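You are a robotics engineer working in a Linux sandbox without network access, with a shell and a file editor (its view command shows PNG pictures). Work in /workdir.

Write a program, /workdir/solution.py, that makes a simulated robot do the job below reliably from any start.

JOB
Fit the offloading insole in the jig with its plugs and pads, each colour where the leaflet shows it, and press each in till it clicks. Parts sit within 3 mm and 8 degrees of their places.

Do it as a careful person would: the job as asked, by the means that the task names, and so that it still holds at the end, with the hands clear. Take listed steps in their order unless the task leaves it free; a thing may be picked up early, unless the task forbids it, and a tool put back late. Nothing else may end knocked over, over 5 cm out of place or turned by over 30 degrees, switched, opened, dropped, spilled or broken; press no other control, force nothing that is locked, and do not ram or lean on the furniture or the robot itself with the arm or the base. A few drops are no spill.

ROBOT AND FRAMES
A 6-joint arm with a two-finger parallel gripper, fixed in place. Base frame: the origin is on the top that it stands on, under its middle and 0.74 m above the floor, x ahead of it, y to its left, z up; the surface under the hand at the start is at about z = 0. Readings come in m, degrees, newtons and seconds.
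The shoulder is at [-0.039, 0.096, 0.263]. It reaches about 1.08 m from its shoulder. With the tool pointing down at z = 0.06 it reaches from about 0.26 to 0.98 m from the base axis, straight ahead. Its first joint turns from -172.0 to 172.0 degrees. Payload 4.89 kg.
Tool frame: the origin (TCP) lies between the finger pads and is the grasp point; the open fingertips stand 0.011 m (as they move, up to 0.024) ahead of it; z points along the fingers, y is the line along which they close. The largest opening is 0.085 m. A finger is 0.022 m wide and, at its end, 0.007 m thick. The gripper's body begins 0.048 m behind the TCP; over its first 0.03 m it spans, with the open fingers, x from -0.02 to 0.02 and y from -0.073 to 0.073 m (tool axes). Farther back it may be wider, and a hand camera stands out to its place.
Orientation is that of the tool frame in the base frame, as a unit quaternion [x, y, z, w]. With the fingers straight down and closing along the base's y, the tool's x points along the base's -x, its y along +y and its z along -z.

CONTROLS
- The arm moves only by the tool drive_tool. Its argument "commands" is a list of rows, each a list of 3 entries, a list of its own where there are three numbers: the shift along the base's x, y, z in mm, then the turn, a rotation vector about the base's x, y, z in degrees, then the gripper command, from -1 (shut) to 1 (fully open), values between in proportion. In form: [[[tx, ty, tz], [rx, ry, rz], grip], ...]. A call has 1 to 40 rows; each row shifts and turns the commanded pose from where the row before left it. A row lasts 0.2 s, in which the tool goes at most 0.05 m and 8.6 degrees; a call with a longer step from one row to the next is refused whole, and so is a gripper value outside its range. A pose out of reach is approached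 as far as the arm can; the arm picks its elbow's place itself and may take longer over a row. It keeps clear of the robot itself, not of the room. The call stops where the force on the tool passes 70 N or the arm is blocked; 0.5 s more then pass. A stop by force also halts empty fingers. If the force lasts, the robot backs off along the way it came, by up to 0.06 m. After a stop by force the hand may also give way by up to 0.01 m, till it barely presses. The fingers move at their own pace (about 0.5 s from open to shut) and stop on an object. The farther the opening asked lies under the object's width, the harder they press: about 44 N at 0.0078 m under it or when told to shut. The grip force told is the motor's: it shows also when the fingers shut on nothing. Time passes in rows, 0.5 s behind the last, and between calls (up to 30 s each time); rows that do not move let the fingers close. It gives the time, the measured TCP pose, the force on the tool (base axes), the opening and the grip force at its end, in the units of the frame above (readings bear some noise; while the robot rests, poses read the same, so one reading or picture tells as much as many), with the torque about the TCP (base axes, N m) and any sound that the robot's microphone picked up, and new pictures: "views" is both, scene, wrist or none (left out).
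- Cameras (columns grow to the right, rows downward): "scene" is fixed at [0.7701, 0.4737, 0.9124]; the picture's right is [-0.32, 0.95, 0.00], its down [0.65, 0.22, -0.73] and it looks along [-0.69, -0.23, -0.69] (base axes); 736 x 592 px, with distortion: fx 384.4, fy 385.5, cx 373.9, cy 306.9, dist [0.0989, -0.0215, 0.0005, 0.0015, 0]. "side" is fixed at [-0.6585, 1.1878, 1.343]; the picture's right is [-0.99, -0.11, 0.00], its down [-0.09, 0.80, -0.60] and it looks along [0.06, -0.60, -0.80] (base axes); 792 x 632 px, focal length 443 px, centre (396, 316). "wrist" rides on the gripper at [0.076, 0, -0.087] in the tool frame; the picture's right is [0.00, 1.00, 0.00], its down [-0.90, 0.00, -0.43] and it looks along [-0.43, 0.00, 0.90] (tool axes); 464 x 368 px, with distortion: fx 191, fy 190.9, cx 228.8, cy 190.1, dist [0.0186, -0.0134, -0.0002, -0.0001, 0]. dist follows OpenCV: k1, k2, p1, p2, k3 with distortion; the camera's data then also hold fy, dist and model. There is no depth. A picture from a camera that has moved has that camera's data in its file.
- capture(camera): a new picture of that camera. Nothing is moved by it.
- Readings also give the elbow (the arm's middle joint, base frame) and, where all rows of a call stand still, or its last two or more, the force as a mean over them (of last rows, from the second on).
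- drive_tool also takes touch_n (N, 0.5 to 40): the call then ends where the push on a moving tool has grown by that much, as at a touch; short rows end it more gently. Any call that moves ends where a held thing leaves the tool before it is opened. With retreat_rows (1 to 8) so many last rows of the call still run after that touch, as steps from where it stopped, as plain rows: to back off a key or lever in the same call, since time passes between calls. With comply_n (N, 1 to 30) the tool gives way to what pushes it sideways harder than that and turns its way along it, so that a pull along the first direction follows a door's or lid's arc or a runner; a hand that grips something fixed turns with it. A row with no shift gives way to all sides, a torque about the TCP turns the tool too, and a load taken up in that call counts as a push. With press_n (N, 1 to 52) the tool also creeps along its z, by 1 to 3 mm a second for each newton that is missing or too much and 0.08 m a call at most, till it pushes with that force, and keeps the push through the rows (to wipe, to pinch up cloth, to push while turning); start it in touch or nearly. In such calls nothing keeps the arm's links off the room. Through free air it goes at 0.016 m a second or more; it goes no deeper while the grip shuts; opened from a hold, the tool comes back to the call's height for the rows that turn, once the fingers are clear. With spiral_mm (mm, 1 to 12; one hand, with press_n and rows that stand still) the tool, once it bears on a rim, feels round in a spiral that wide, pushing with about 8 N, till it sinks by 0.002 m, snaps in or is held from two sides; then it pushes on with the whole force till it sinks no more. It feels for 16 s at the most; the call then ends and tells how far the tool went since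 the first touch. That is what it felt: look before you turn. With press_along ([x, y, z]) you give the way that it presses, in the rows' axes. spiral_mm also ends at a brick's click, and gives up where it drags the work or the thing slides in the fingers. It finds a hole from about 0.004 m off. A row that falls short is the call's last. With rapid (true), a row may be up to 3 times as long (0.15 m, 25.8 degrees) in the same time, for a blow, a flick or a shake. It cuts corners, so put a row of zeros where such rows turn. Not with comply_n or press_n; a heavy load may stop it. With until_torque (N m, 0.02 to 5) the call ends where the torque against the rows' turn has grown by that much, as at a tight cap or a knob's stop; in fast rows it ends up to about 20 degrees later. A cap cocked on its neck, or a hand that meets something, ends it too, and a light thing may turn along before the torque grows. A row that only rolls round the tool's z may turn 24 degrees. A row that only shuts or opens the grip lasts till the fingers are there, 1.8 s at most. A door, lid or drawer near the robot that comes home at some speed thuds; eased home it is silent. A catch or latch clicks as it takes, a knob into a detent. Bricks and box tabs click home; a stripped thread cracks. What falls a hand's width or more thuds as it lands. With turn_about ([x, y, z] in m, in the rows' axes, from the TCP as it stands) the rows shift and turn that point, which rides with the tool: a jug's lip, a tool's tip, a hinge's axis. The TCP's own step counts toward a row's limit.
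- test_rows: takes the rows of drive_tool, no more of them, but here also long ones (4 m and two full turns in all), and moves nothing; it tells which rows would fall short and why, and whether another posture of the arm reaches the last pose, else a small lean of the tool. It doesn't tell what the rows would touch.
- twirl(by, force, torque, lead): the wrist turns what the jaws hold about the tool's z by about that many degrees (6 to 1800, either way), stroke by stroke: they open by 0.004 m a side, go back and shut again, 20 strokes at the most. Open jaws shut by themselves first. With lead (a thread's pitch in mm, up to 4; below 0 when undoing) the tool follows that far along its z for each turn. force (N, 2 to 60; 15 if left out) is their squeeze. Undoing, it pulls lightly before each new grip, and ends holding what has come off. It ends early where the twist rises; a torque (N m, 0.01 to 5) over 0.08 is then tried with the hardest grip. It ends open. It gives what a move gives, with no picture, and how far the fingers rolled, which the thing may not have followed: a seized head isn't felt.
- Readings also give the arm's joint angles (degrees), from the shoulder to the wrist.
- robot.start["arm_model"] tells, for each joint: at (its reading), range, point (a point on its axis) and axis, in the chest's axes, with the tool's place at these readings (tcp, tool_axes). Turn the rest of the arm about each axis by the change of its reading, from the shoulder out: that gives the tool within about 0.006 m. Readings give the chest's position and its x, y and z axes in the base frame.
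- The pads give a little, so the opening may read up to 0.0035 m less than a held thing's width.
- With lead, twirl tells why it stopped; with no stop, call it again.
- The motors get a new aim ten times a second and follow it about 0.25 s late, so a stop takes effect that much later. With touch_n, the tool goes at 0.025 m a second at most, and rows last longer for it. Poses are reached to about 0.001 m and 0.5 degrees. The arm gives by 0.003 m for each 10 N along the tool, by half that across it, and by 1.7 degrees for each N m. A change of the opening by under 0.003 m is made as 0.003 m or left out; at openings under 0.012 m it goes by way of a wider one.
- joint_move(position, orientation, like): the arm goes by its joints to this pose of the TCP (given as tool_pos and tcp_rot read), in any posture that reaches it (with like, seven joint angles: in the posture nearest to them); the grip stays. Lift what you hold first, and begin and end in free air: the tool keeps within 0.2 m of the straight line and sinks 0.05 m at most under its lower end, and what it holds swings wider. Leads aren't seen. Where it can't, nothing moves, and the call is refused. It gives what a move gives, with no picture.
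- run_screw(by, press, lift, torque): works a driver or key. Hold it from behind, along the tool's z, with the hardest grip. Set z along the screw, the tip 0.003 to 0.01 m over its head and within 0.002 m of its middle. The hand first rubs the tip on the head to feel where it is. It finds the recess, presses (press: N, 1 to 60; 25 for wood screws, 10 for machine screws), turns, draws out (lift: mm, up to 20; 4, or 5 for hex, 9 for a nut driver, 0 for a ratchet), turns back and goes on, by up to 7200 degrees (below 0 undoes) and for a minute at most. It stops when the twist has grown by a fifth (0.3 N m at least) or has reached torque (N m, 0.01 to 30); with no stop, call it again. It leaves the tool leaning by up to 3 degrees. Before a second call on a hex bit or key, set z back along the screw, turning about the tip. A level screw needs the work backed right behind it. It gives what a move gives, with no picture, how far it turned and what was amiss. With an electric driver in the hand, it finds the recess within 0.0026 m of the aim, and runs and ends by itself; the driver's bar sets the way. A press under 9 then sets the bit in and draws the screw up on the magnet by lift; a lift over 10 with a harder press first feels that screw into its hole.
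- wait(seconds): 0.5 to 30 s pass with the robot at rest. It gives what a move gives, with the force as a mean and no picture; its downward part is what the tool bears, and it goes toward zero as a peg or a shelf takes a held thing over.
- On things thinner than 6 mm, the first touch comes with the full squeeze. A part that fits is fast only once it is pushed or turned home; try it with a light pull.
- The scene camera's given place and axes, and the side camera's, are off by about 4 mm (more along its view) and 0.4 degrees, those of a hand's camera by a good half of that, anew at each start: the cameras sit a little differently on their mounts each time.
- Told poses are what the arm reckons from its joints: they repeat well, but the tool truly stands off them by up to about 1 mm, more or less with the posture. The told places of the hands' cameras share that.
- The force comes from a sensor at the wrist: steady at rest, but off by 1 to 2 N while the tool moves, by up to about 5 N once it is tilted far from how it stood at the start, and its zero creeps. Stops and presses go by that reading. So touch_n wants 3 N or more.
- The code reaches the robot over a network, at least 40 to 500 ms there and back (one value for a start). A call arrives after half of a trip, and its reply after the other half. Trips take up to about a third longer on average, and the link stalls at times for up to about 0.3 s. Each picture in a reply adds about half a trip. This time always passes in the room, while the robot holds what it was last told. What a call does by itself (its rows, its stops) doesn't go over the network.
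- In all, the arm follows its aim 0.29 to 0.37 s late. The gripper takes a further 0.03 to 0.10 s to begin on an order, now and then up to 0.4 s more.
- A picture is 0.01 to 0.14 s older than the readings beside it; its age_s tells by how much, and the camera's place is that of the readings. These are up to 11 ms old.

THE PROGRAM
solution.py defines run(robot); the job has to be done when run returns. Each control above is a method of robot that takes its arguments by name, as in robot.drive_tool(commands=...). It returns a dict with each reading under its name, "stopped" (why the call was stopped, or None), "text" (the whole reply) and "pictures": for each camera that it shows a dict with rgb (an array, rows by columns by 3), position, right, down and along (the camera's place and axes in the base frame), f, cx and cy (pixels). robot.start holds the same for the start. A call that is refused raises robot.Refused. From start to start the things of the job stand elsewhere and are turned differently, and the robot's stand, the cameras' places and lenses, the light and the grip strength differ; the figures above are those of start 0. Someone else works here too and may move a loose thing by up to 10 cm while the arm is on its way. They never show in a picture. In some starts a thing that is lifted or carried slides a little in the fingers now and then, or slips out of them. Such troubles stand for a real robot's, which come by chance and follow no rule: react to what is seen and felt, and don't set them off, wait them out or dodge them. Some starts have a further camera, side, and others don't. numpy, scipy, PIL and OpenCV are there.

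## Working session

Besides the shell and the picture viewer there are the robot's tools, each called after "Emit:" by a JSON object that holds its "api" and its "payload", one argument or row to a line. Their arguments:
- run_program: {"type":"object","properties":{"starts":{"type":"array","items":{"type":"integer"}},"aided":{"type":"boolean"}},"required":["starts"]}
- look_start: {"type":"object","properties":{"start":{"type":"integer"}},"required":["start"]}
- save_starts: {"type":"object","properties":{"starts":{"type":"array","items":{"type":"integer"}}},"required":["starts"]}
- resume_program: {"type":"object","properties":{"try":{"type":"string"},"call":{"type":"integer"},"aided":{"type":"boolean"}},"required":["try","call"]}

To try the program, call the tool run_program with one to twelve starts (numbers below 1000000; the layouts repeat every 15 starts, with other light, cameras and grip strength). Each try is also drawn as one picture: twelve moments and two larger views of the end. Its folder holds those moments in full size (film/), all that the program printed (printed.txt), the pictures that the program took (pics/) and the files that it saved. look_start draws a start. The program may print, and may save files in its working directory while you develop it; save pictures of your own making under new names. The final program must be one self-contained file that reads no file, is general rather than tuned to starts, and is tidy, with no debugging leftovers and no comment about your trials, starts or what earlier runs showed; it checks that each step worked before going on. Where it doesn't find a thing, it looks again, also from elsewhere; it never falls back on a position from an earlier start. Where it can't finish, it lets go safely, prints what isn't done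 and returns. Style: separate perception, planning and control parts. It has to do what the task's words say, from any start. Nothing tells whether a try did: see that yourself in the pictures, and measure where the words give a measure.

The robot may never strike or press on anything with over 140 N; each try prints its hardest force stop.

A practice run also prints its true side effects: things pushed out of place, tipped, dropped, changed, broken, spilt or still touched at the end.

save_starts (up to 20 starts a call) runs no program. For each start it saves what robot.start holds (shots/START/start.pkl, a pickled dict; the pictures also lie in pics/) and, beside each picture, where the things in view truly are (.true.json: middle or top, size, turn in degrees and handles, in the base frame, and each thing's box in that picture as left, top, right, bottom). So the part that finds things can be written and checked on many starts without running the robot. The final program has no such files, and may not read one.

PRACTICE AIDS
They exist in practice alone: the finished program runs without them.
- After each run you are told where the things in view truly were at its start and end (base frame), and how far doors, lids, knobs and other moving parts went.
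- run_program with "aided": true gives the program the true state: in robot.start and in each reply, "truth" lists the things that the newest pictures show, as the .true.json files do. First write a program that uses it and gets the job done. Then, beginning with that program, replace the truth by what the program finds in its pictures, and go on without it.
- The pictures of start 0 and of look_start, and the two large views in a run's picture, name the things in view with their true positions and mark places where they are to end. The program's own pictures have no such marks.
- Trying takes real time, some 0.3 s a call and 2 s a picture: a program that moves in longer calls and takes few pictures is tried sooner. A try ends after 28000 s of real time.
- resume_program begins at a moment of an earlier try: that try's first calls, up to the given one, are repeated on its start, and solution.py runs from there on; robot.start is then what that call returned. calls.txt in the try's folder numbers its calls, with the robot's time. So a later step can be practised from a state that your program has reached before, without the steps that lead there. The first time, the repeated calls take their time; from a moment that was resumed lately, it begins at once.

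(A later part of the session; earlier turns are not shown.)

Emit:
{"api": "run_program", "payload": {
  "starts": [134,133,130]
}}

```text
start 134: the program ran to its end; ended at 817 s after 543 calls; force stops 0; side effects: none; picture: runs/046_start134/film.png
truly, at the start (base frame, m): heel plug middle [0.875, 0.363, 0.013], turned -30.0 degrees; arch pad middle [0.805, 0.248, 0.016], turned 164.0 degrees; side wedge middle [0.291, -0.168, 0.014], turned -89.0 degrees; forefoot dome middle [0.209, -0.2, 0.015], turned -136.0 degrees; toe bar middle [0.741, 0.493, 0.014], turned -29.0 degrees; soft plug middle [0.422, -0.15, 0.005], turned -154.0 degrees; medium plug middle [0.818, 0.464, 0.005], turned 167.0 degrees; firm plug middle [0.241, -0.254, 0.013], turned 96.0 degrees; firm plug middle [0.61, 0.341, 0.013], turned -120.0 degrees; medium plug middle [0.235, -0.026, 0.013], turned -155.0 degrees; soft plug middle [0.652, 0.427, 0.013], turned 176.0 degrees; insole leaflet middle [0.683, -0.07, 0.133], turned -138.0 degrees; offloading insole middle [0.46, 0.148, 0.017], turned -135.0 degrees; insole jig middle [0.463, 0.145, 0.01], turned -135.0 degrees; insole right board middle [0.26, -0.107, 0.004], turned -135.0 degrees
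truly, at the end (base frame, m): heel plug middle [0.537, 0.224, 0.019], turned -9.0 degrees; arch pad middle [0.494, 0.161, 0.023], turned -135.0 degrees; side wedge middle [0.471, 0.188, 0.021], turned -135.0 degrees; forefoot dome middle [0.444, 0.131, 0.022], turned -134.0 degrees; toe bar middle [0.389, 0.089, 0.021], turned -136.0 degrees; soft plug middle [0.397, 0.047, 0.019], turned -135.0 degrees; medium plug middle [0.401, 0.137, 0.019], turned 105.0 degrees; firm plug middle [0.407, 0.119, 0.019], turned 105.0 degrees; firm plug middle [0.416, 0.102, 0.019], turned -135.0 degrees; medium plug middle [0.427, 0.088, 0.019], turned -135.0 degrees; soft plug middle [0.442, 0.078, 0.019], turned 165.0 degrees; offloading insole middle [0.461, 0.148, 0.017], turned -135.0 degrees; insole jig middle [0.463, 0.145, 0.01], turned -135.0 degrees; insole leaflet middle [0.683, -0.07, 0.133], turned -138.0 degrees; insole left board middle [0.716, 0.348, 0.004], turned -135.0 degrees; insole right board middle [0.26, -0.107, 0.004], turned -135.0 degrees
 8.1
[ 630.4 # 84]   grip asked 11.7 reads 18.0 force 41
[ 632.0 # 85]   held [ 0.03  0.56 -0.13 -0.02  0.11  0.74]
[ 636.4 # 86]   insole [ 0.14  1.02  0.24  0.    0.02 -0.18] share 0.98
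[ 636.4 # 86]   held [0.15 0.05 0.   0.   0.   0.05]
[ 641.4 # 86]   entry 4 [ 0.04  0.16 -0.98 -0.15] [-1.2, -1.6, 4.9] [0.13, -0.11, 0.03]
[ 644.9 # 86]   entry 14 [ 0.64  0.16 -3.28 -0.37] [-1.1, -0.4, -0.8] [0.1, -0.14, 0.02]
[ 652.3 # 86]   feel in bed_in short 3.5 [-0.8, -0.2, 0.6]
[ 655.8 # 86]    ['heard: snap'] [-0.9, -1.0, 19.4] z 50.6
side wedge: the purple part clicked in
[ 657.4 # 86] flip to False
[ 675.9 # 90] fit green [806.97 247.14  13.51] yaw 164.2 tilt 0.0 misfit 0.39 low 8.0
[ 683.9 # 90]   grip asked 16.6 reads 23.6 force 40
[ 685.5 # 91]   held [ 0.3   0.03  0.36 -0.07  0.68  0.02]
[ 689.8 # 92]   insole [ 0.48  0.32  0.27  0.02 -0.09 -0.37] share 0.94
[ 689.8 # 92]   held [ 0.77  0.11  0.06  0.02 -0.13 -0.15]
[ 692.8 # 92]   entry 4 [ 0.31  0.23 -1.09  0.06] [-2.4, -1.8, 4.8] [0.24, -0.24, 0.03]
[ 696.4 # 92]   entry 14 [-0.39  0.03 -3.59  0.06] [-2.0, -2.6, -0.6] [0.01, -0.08, 0.01]
[ 703.8 # 92]   feel in bed_in short 3.1 [-0.8, -0.1, 0.2]
[ 708.4 # 92]    ['heard: snap'] [-8.8, -1.3, 29.4] z 54.1
arch: the green part clicked in
[ 720.9 # 96] fit orange [740.85 491.92  13.47] yaw -29.3 tilt 0.0 misfit 0.71 low 8.0
[ 731.0 # 96]   grip asked 8.0 reads 14.0 force 28
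[ 732.4 # 97]   held [0.38 0.6  0.01 0.01 0.21 2.8 ]
[ 737.7 # 98]   insole [ 0.7   0.32  0.32  0.01 -0.03 -0.05] share 0.98
[ 737.7 # 98]   held [ 0.12 -0.14 -0.07 -0.   -0.18 -1.42]
[ 740.8 # 98]   entry 4 [-0.21 -0.06 -3.19  0.01] [-0.8, -0.2, -0.3] [0.07, -0.11, 0.04]
[ 743.3 # 98] flip to True
[ 760.9 # 98]   feel in bed_in short 3.6 [-0.5, -0.4, 0.8]
[ 764.3 # 98]    ['heard: snap'] [0.1, -1.4, 20.8] z 50.2
toe bar: the orange part clicked in
[ 777.7 #102] fit teal [ 208.67 -198.72   13.61] yaw -136.4 tilt 0.0 misfit 0.29 low 8.1
[ 786.3 #102]   grip asked 20.3 reads 27.2 force 40
[ 787.8 #103]   held [-0.12  0.06  0.31  0.    0.26 -1.13]
[ 792.5 #104]   insole [ 0.7   0.56  0.54  0.05 -0.04 -0.15] share 0.96
[ 792.5 #104]   held [ 0.18 -0.13 -0.14 -0.02 -0.27  2.4 ]
[ 796.6 #104]   entry 4 [-0.22 -0.07 -2.37  0.17] [-0.8, 0.4, -0.8] [0.06, -0.09, 0.02]
[ 803.6 #104]   feel in bed_in short 3.4 [-0.5, -0.1, 0.0]
[ 807.1 #104]    ['heard: snap'] [-0.6, -0.3, 21.6] z 52.7
forefoot dome: the teal part clicked in
[ 817.2 #105] lacking []
All parts are fitted.
[ 817.2 #105] end; cpu 30

start 133: the program ran to its end; ended at 1052 s after 659 calls; force stops 0; side effects: none; picture: runs/046_start133/film.png
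truly, at the start (base frame, m): heel plug middle [0.64, 0.139, 0.013], turned -166.0 degrees; arch pad middle [0.847, 0.29, 0.01], turned 122.0 degrees; side wedge middle [0.146, -0.326, 0.012], turned -21.0 degrees; forefoot dome middle [0.328, -0.233, 0.015], turned -11.0 degrees; toe bar middle [0.642, 0.316, 0.014], turned -54.0 degrees; soft plug middle [0.21, -0.173, 0.013], turned -87.0 degrees; medium plug middle [0.776, 0.18, 0.005], turned -166.0 degrees; firm plug middle [0.196, -0.36, 0.013], turned 29.0 degrees; firm plug middle [0.539, 0.27, 0.013], turned -120.0 degrees; medium plug middle [0.165, -0.094, 0.013], turned -154.0 degrees; soft plug middle [0.686, 0.334, 0.013], turned 138.0 degrees; insole left board middle [0.645, 0.277, 0.004], turned -135.0 degrees; offloading insole middle [0.39, 0.077, 0.017], turned -135.0 degrees; insole jig middle [0.392, 0.074, 0.01], turned -135.0 degrees
truly, at the end (base frame, m): heel plug middle [0.466, 0.154, 0.019], turned -160.0 degrees; arch pad middle [0.423, 0.09, 0.023], turned -135.0 degrees; side wedge middle [0.399, 0.118, 0.021], turned -135.0 degrees; forefoot dome middle [0.373, 0.06, 0.022], turned -134.0 degrees; toe bar middle [0.318, 0.019, 0.021], turned -135.0 degrees; soft plug middle [0.326, -0.023, 0.019], turned -76.0 degrees; medium plug middle [0.33, 0.067, 0.019], turned 165.0 degrees; firm plug middle [0.336, 0.049, 0.019], turned 44.0 degrees; firm plug middle [0.345, 0.032, 0.019], turned -75.0 degrees; medium plug middle [0.356, 0.018, 0.019], turned -136.0 degrees; soft plug middle [0.371, 0.007, 0.019], turned 45.0 degrees; offloading insole middle [0.39, 0.077, 0.017], turned -135.0 degrees; insole jig middle [0.392, 0.074, 0.01], turned -135.0 degrees; insole leaflet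 middle [0.622, -0.129, 0.133], turned -138.0 degrees; insole right board middle [0.192, -0.175, 0.004], turned -134.0 degrees; insole left board middle [0.645, 0.277, 0.004], turned -135.0 degrees
rt clicked in
[ 875.8 #107] fit orange [641.35 316.9   13.5 ] yaw -54.0 tilt 0.0 misfit 0.35 low 8.0
[ 875.8 #107]   no direct plan
[ 875.8 #107]   move [651.84 318.11  33.28] lean 0 dip -0 head 3 -> [583.69 248.82  34.17] lean 0 dip -0 head 3 w 15.0 open 25.0 flipped False hold [10.53 -0.73 19.77] result tilt 0
[ 886.8 #107]   grip asked 8.0 reads 14.3 force 28
[ 896.6 #107] flip to True
[ 929.0 #111] fit orange [572.84 247.9   13.4 ] yaw -55.3 tilt 0.0 misfit 0.51 low 7.9
[ 929.0 #111]   explore 2 [  0.58   0.25   0.07 187.54   0.     0.  ] [  0.32   0.01   0.08 107.99   0.12  -0.16]
[ 939.6 #111]   grip asked 8.0 reads 14.1 force 25
[ 941.1 #112]   held [-1.11  1.    0.02  0.01 -0.07 -3.11]
[ 941.1 #112]   explore 2 [  0.58   0.25   0.07 187.54   0.     0.  ] [  0.32   0.01   0.08 107.99   0.12  -0.16]
[ 945.5 #113]   insole [ 0.19  0.    0.18 -0.01  0.07 -0.17] share 0.99
[ 945.5 #113]   held None
[ 946.7 #114]   insole [ 0.55 -0.22  0.44 -0.03  0.11 -0.13] share 0.96
[ 946.7 #114]   held [ 0.13  0.1  -0.03  0.01 -0.16  0.53]
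[ 949.7 #114]   entry 4 [-0.34 -0.05 -0.98 -0.06] [-0.9, 1.8, 6.3] [-0.16, 0.21, 0.0]
[ 953.3 #114]   entry 14 [-0.04 -0.15 -3.28  0.1 ] [-3.0, 0.6, 1.8] [-0.08, 0.13, -0.03]
[ 960.2 #114]   feel in bed_in short 3.6 [1.7, 0.5, 1.2]
[ 966.0 #114]    ['heard: snap'] [2.5, -0.2, 40.4] z 49.7
toe bar: the orange part clicked in
[ 977.0 #118] fit teal [ 326.28 -233.13   13.29] yaw -14.7 tilt 28.4 misfit 0.59 low 0.2
[ 977.0 #118]   move [ 332.93 -238.02   32.77] lean 19 dip 17 head 151 -> [ 291.41 -174.82   33.68] lean 10 dip -10 head 151 w 27.3 open 37.3 flipped True hold [-2.21  2.25 20.92] result tilt 0
[ 989.2 #118]   grip asked 20.3 reads 27.3 force 30
[ 996.4 #118]   feel in put_down short 3.0 [0.4, -0.1, 1.0]
[1008.5 #122] fit teal [ 289.65 -176.31   13.74] yaw -15.7 tilt 0.0 misfit 0.22 low 8.2
[1018.7 #122]   grip asked 20.0 reads 26.8 force 34
[1020.2 #123]   held [-0.61  0.18  0.35  0.    0.44  0.06]
[1025.8 #124]   insole [ 0.18  0.3   0.38  0.01 -0.    0.29] share 0.97
[1025.8 #124]   held [ 0.37 -0.12 -0.06  0.   -0.21  0.02]
[1029.8 #124]   entry 4 [-0.09 -0.02 -1.14 -0.02] [-0.1, -0.6, 3.2] [0.04, 0.04, 0.02]
[1033.4 #124]   entry 14 [-0.69  0.18 -3.14  0.4 ] [0.8, 0.6, -0.2] [-0.1, 0.08, -0.01]
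[1040.2 #124]   feel in bed_in short 3.6 [1.5, 0.4, 0.8]
[1042.4 #124]    ['heard: snap'] [1.5, -0.6, 14.9] z 52.4
forefoot dome: the teal part clicked in
[1051.7 #125] lacking []
All parts are fitted.
[1051.7 #125] end; cpu 48

start 130: the program ran to its end; ended at 1067 s after 616 calls; force stops 1, the hardest at 90 N; side effects: none; picture: runs/046_start130/film.png
truly, at the start (base frame, m): heel plug middle [0.376, 0.606, 0.013], turned 41.0 degrees; arch pad middle [0.36, 0.449, 0.016], turned -89.0 degrees; side wedge middle [0.315, -0.22, 0.014], turned -16.0 degrees; forefoot dome middle [0.379, 0.006, 0.015], turned 78.0 degrees; toe bar middle [0.213, 0.67, 0.014], turned -129.0 degrees; soft plug middle [0.404, -0.057, 0.007], turned 117.0 degrees; medium plug middle [0.409, 0.493, 0.007], turned -75.0 degrees; firm plug middle [0.329, -0.164, 0.013], turned -170.0 degrees; firm plug middle [0.19, 0.472, 0.013], turned -75.0 degrees; medium plug middle [0.185, -0.052, 0.013], turned -110.0 degrees; soft plug middle [0.24, 0.602, 0.013], turned 96.0 degrees; insole leaflet middle [0.533, 0.198, 0.133], turned -91.0 degrees
truly, at the end (base frame, m): heel plug middle [0.221, 0.338, 0.019], turned 45.0 degrees; arch pad middle [0.235, 0.262, 0.023], turned -90.0 degrees; side wedge middle [0.199, 0.265, 0.021], turned -90.0 degrees; forefoot dome middle [0.221, 0.206, 0.022], turned -90.0 degrees; toe bar middle [0.211, 0.138, 0.021], turned -90.0 degrees; soft plug middle [0.246, 0.114, 0.019], turned 30.0 degrees; medium plug middle [0.186, 0.18, 0.019], turned -90.0 degrees; firm plug middle [0.203, 0.172, 0.019], turned -151.0 degrees; firm plug middle [0.221, 0.166, 0.019], turned -90.0 degrees; medium plug middle [0.239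, 0.164, 0.019], turned -90.0 degrees; soft plug middle [0.257, 0.167, 0.019], turned 90.0 degrees; offloading insole middle [0.221, 0.23, 0.017], turned -90.0 degrees; insole jig middle [0.225, 0.23, 0.01], turned -90.0 degrees; insole leaflet middle [0.533, 0.198, 0.133], turned -91.0 degrees; insole right board middle [0.26, -0.092, 0.004], turned -90.0 degrees; insole left board middle [0.26, 0.552, 0.004], turned -90.0 degrees
92]   entry 4 [-0.3   0.03 -3.16  0.36] [-0.9, 0.0, -0.7] [0.01, -0.12, 0.02]
[ 850.8 # 92]   feel in bed_in short 3.6 [-0.5, 0.3, 0.5]
[ 854.2 # 92]    ['heard: snap'] [0.9, 1.3, 21.4] z 50.3
side wedge: the purple part clicked in
[ 872.6 # 96] fit green [358.41 450.76  13.5 ] yaw -88.9 tilt 0.0 misfit 0.20 low 8.0
[ 882.9 # 96]   grip asked 16.6 reads 23.6 force 26
[ 884.4 # 97]   held [-0.14 -0.19  0.38 -0.17  0.45 -0.84]
[ 888.1 # 98]   insole [-0.21  0.04  0.01  0.08 -0.   -0.27] share 0.96
[ 888.1 # 98]   held [ 0.29 -0.09 -0.1  -0.   -0.31  0.3 ]
[ 892.2 # 98]   entry 4 [-0.06 -0.08 -3.49 -0.15] [-0.5, 1.2, 0.5] [-0.11, -0.13, 0.02]
[ 899.4 # 98]   feel in bed_in short 3.6 [-0.5, 0.4, 1.1]
[ 902.8 # 98]    ['heard: snap'] [0.1, 1.0, 23.6] z 54.6
arch: the green part clicked in
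[ 904.4 # 98] flip to False
[ 924.2 #102] fit orange [212.17 671.24  13.48] yaw -128.7 tilt 0.0 misfit 0.43 low 8.0
[ 924.2 #102]   no direct plan
[ 924.2 #102]   move [216.1  661.44  33.26] lean 0 dip -0 head -72 -> [235.13 470.2   33.07] lean 0 dip -0 head -72 w 15.0 open 25.0 flipped False hold [10.53 -0.73 19.77] result tilt 0
[ 941.9 #102]   grip asked 8.0 reads 14.8 force 23
[ 953.0 #102] flip to True
[ 979.5 #106] fit orange [231.69 480.66  13.52] yaw -130.6 tilt 0.0 misfit 0.25 low 8.0
[ 990.0 #106]   grip asked 8.0 reads 14.0 force 22
[ 991.5 #107]   held [-0.21  0.55  0.17 -0.01  0.44  2.38]
[ 995.8 #108]   insole [-0.01 -0.52  0.33 -0.    0.04 -0.06] share 0.98
[ 995.8 #108]   held [ 0.24 -0.04 -0.05 -0.   -0.12  0.25]
[ 999.9 #108]   entry 4 [ 0.32  0.18 -2.87  0.03] [-0.2, 0.0, 0.3] [0.02, -0.01, 0.01]
[1007.0 #108]   feel in bed_in short 3.5 [0.4, 0.2, 1.2]
[1010.4 #108]    ['heard: snap'] [1.9, 0.6, 22.9] z 50.0
toe bar: the orange part clicked in
[1025.7 #112] fit teal [380.02   4.66  13.46] yaw 77.9 tilt 0.0 misfit 0.31 low 8.0
[1034.3 #112]   grip asked 20.0 reads 26.8 force 30
[1035.7 #113]   held [-0.47  0.02  0.4   0.01  0.55  0.04]
[1043.4 #114]   insole [-0.28 -0.61  0.23 -0.05 -0.   -0.08] share 0.99
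[1043.4 #114]   held [ 0.22  0.01 -0.14  0.   -0.3   0.13]
[1046.5 #114]   entry 4 [-0.06 -0.16 -1.13  0.01] [0.2, 1.5, 6.7] [-0.12, -0.05, 0.01]
[1050.1 #114]   entry 14 [ 0.14  0.14 -3.43  0.01] [2.1, 1.3, 0.1] [-0.11, -0.05, 0.01]
[1056.8 #114]   feel in bed_in short 3.7 [0.8, 0.9, 0.3]
[1061.5 #114]    ['heard: snap'] [2.7, 2.2, 32.2] z 52.3
forefoot dome: the teal part clicked in
[1066.3 #115] lacking []
All parts are fitted.
[1066.3 #115] end; cpu 43
```

```bash
cd /workdir && grep -n -B12 -A8 "STOP" runs/046_start130/printed.txt | cut -c1-260; grep -n "move \|trying" runs/046_start13[34]/printed.txt | cut -c1-230
```

```text
41-[ 297.7 # 35]   grip asked 7.0 reads 14.0 force 26
42-[ 299.1 # 36]   held [-0.44 -0.17  0.11 -0.   -0.02 -0.02]
43-[ 303.6 # 37]   insole [ 0.2  -0.13  0.   -0.06  0.02 -0.19] share 0.99
44-[ 303.6 # 37]   held [0.21 0.17 0.04 0.   0.01 0.7 ]
45-[ 308.6 # 37]   entry 4 [-0.53  0.06 -2.75 -0.05] [0.6, -0.2, 0.2] [0.04, 0.07, 0.02]
46-[ 315.3 # 37]   feel in bed_in short 3.9 [-0.4, 0.1, 1.6]
47-[ 318.8 # 37]    ['heard: snap'] [0.1, 0.3, 25.9] z 48.2
48-first ball: the red part clicked in
49-[ 350.0 # 41] fit yellow [185.1  -52.45  13.47] yaw 67.5 tilt 0.0 misfit 0.76 low 8.0
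50-[ 350.0 # 41]   way up 1.77 at 0.125
51-[ 350.0 # 41]   no direct plan
52-[ 350.0 # 41]   move [191.32 -55.03  34.36] lean 10 dip 10 head 157 -> [286.62 -22.68  34.09] lean 10 dip 10 head 157 w 16.2 open 26.2 flipped True hold [-3.    0.   21.74] result tilt 0
53:[ 358.6 # 41]   STOP out of reach, approached as far as the arm can: row 2 (row 2: the arm would meet the robot's body; short by 0.003 m and 0.0 degrees) [0.1957, -0.0567, 0.0615] [-68.5, 18.1, 0.0, 147.3, -21.7, -96.8, -45.4]
54-[ 358.6 # 41]   feel in take short 27.5 [-0.6, -0.7, 1.2]
55-[ 359.6 # 41]   grip asked 26.2 reads 25.9 force 0
56-second ball: the yellow part wasn't gripped; trying again
57-[ 383.2 # 45] fit yellow [185.01 -52.11  13.61] yaw -51.2 tilt 0.0 misfit 0.73 low 8.1
58-[ 383.2 # 45]   way up 1.18 at 0.126
59-[ 383.2 # 45]   no direct plan
60-[ 383.2 # 45]   move [186.47 -51.88  35.2 ] lean 20 dip 20 head -171 -> [281.86 -19.87  34.83] lean 20 dip 20 head -171 w 14.0 open 24.0 flipped True hold [ 6.  -0.  20.8] result tilt 0
61-[ 395.2 # 45]   grip asked 7.0 reads 14.0 force 25
--
65-[ 432.6 # 49]   grip asked 7.0 reads 14.0 force 26
66-[ 434.2 # 50]   held [ 0.3   0.02  0.1   0.   -0.02 -0.11]
67-[ 439.4 # 51]   insole [-0.08 -0.15  0.42 -0.06 -0.   -0.23] share 0.96
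68-[ 439.4 # 51]   held [ 0.1  -0.07  0.02  0.    0.01 -0.51]
69-[ 444.4 # 51]   entry 4 [-0.06 -0.12 -3.29  0.2 ] [-0.9, -0.7, 0.4] [0.12, -0.15, 0.03]
70-[ 451.1 # 51]   feel in bed_in short 3.9 [-0.6, 0.2, 0.6]
71-[ 453.4 # 51]    ['heard: snap'] [0.1, 0.4, 15.6] z 48.2
72-second ball: the yellow part clicked in
73-[ 455.0 # 51] flip to False
74-[ 479.1 # 55] fit yellow [408.92 493.38   7.4 ] yaw -76.9 tilt 90.0 misfit 0.74 low 0.3
75-[ 479.1 # 55]   way up 2.30 at 0.094
76-[ 479.1 # 55]   move [418.3  496.44  28.75] lean 10 dip 10 head -165 -> [365.18 313.64  23.49] lean 60 dip -60 head -75 w 16.2 open 26.2 flipped False hold [-6.    0.   22.74] result tilt 20
77:[ 493.2 # 55]   STOP stopped in row 1: the force on the tool passed its limit at 90 N (the readings are from after the stop); the commanded pose is now the measured one [0.4204, 0.4972, 0.0355] [40.3, 41.1, 0.0, 97.1, 128.2, 87.3, -154.5]
78-[ 493.2 # 55]   grip asked 9.2 reads 16.4 force 1
79-[ 495.2 # 55]   grip asked 26.2 reads 25.9 force 0
80-fifth ball: the yellow part wasn't gripped; trying again
81-[ 510.1 # 59] fit yellow [405.6  488.03   7.3 ] yaw 100.4 tilt 89.4 misfit 0.65 low 0.2
82-[ 510.1 # 59]   way up -2.41 at 0.096
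83-[ 510.1 # 59]   move [414.8  486.52  27.74] lean 9 dip 1 head -168 -> [363.78 316.32  25.69] lean 60 dip -60 head -78 w 14.0 open 24.0 flipped False hold [-8.5 -0.  20.8] result tilt 30
84-[ 525.6 # 59]   grip asked 7.0 reads 14.8 force 32
85-[ 545.9 # 59] flip to True
runs/046_start133/printed.txt:50:[ 209.2 # 28]   move [171.84 -94.85  34.69] lean 10 dip 10 head 175 -> [ 227.4  -107.59   33.49] lean 10 dip 10 head 175 w 16.2 open 26.2 flipped True hold [-3.    0.   21.74] result tilt 0
runs/046_start133/printed.txt:55:second ball: the yellow part wasn't gripped; trying again
runs/046_start133/printed.txt:63:[ 255.6 # 36]   move [171.98 -90.55  35.85] lean 40 dip -40 head 27 -> [ 227.39 -103.61   34.76] lean 40 dip -40 head 27 w 14.0 open 24.0 flipped True hold [-8.5 -0.  21.8] result tilt 0
runs/046_start133/printed.txt:85:[ 364.9 # 48]   move [773.09 194.55  23.5 ] lean 60 dip -60 head 104 -> [555.78  36.33  27.18] lean 15 dip 15 head 74 w 16.2 open 26.2 flipped False hold [-8.5  -0.   21.74] result tilt 105
runs/046_start133/printed.txt:93:[ 420.4 # 52]   move [563.36  60.89  26.9 ] lean 11 dip 11 head -107 -> [443.25 -66.76  25.35] lean 60 dip -60 head -137 w 16.2 open 26.2 flipped True hold [-8.5  -0.   21.74] result tilt 20
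runs/046_start133/printed.txt:144:[ 680.3 # 83]   move [ 143.51 -329.45   22.87] lean 21 dip -20 head -124 -> [418.94 -91.33  17.71] lean 0 dip -0 head -154 w 71.4 open 81.4 flipped False hold [-0.6   0.68 12.51] result tilt 0
runs/046_start133/printed.txt:157:[ 758.6 # 93]   move [845.53 286.82  26.56] lean 6 dip -2 head -149 -> [678.39 207.13  29.19] lean 60 dip -60 head -119 w 57.0 open 67.0 flipped False hold [-0.    1.17 17.12] result tilt 30
runs/046_start133/printed.txt:162:arch: the green part slipped; trying again
runs/046_start133/printed.txt:175:[ 875.8 #107]   move [651.84 318.11  33.28] lean 0 dip -0 head 3 -> [583.69 248.82  34.17] lean 0 dip -0 head 3 w 15.0 open 25.0 flipped False hold [10.53 -0.73 19.77] result tilt 0
runs/046_start133/printed.txt:193:[ 977.0 #118]   move [ 332.93 -238.02   32.77] lean 19 dip 17 head 151 -> [ 291.41 -174.82   33.68] lean 10 dip -10 head 151 w 27.3 open 37.3 flipped True hold [-2.21  2.25 20.92] result tilt 0
runs/046_start134/printed.txt:14:[  67.6 # 14]   move [ 427.25 -153.87   28.88] lean 10 dip 10 head -33 -> [331.09 -75.47  36.59] lean 10 dip 10 head -33 w 14.0 open 24.0 flipped True hold [ 9.9  0.  21.8] result tilt 0
runs/046_start134/printed.txt:50:[ 242.3 # 32]   move [239.13 -24.58  35.01] lean 10 dip 10 head -155 -> [294.24 -35.32  34.77] lean 10 dip 10 head -155 w 14.0 open 24.0 flipped True hold [ 0.   0.  21.8] result tilt 0
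runs/046_start134/printed.txt:68:[ 333.9 # 43]   move [810.91 453.57  26.43] lean 50 dip -50 head -133 -> [699.03 371.39  35.32] lean 25 dip 25 head -133 w 14.0 open 24.0 flipped False hold [-8.5 -0.  22.8] result tilt 105
runs/046_start134/printed.txt:74:[ 383.8 # 49]   move [684.34 349.09  34.96] lean 13 dip 13 head 48 -> [683.22 296.5   31.49] lean 60 dip -60 head 78 w 16.2 open 26.2 flipped False hold [-6.    0.   21.74] result tilt 20
```

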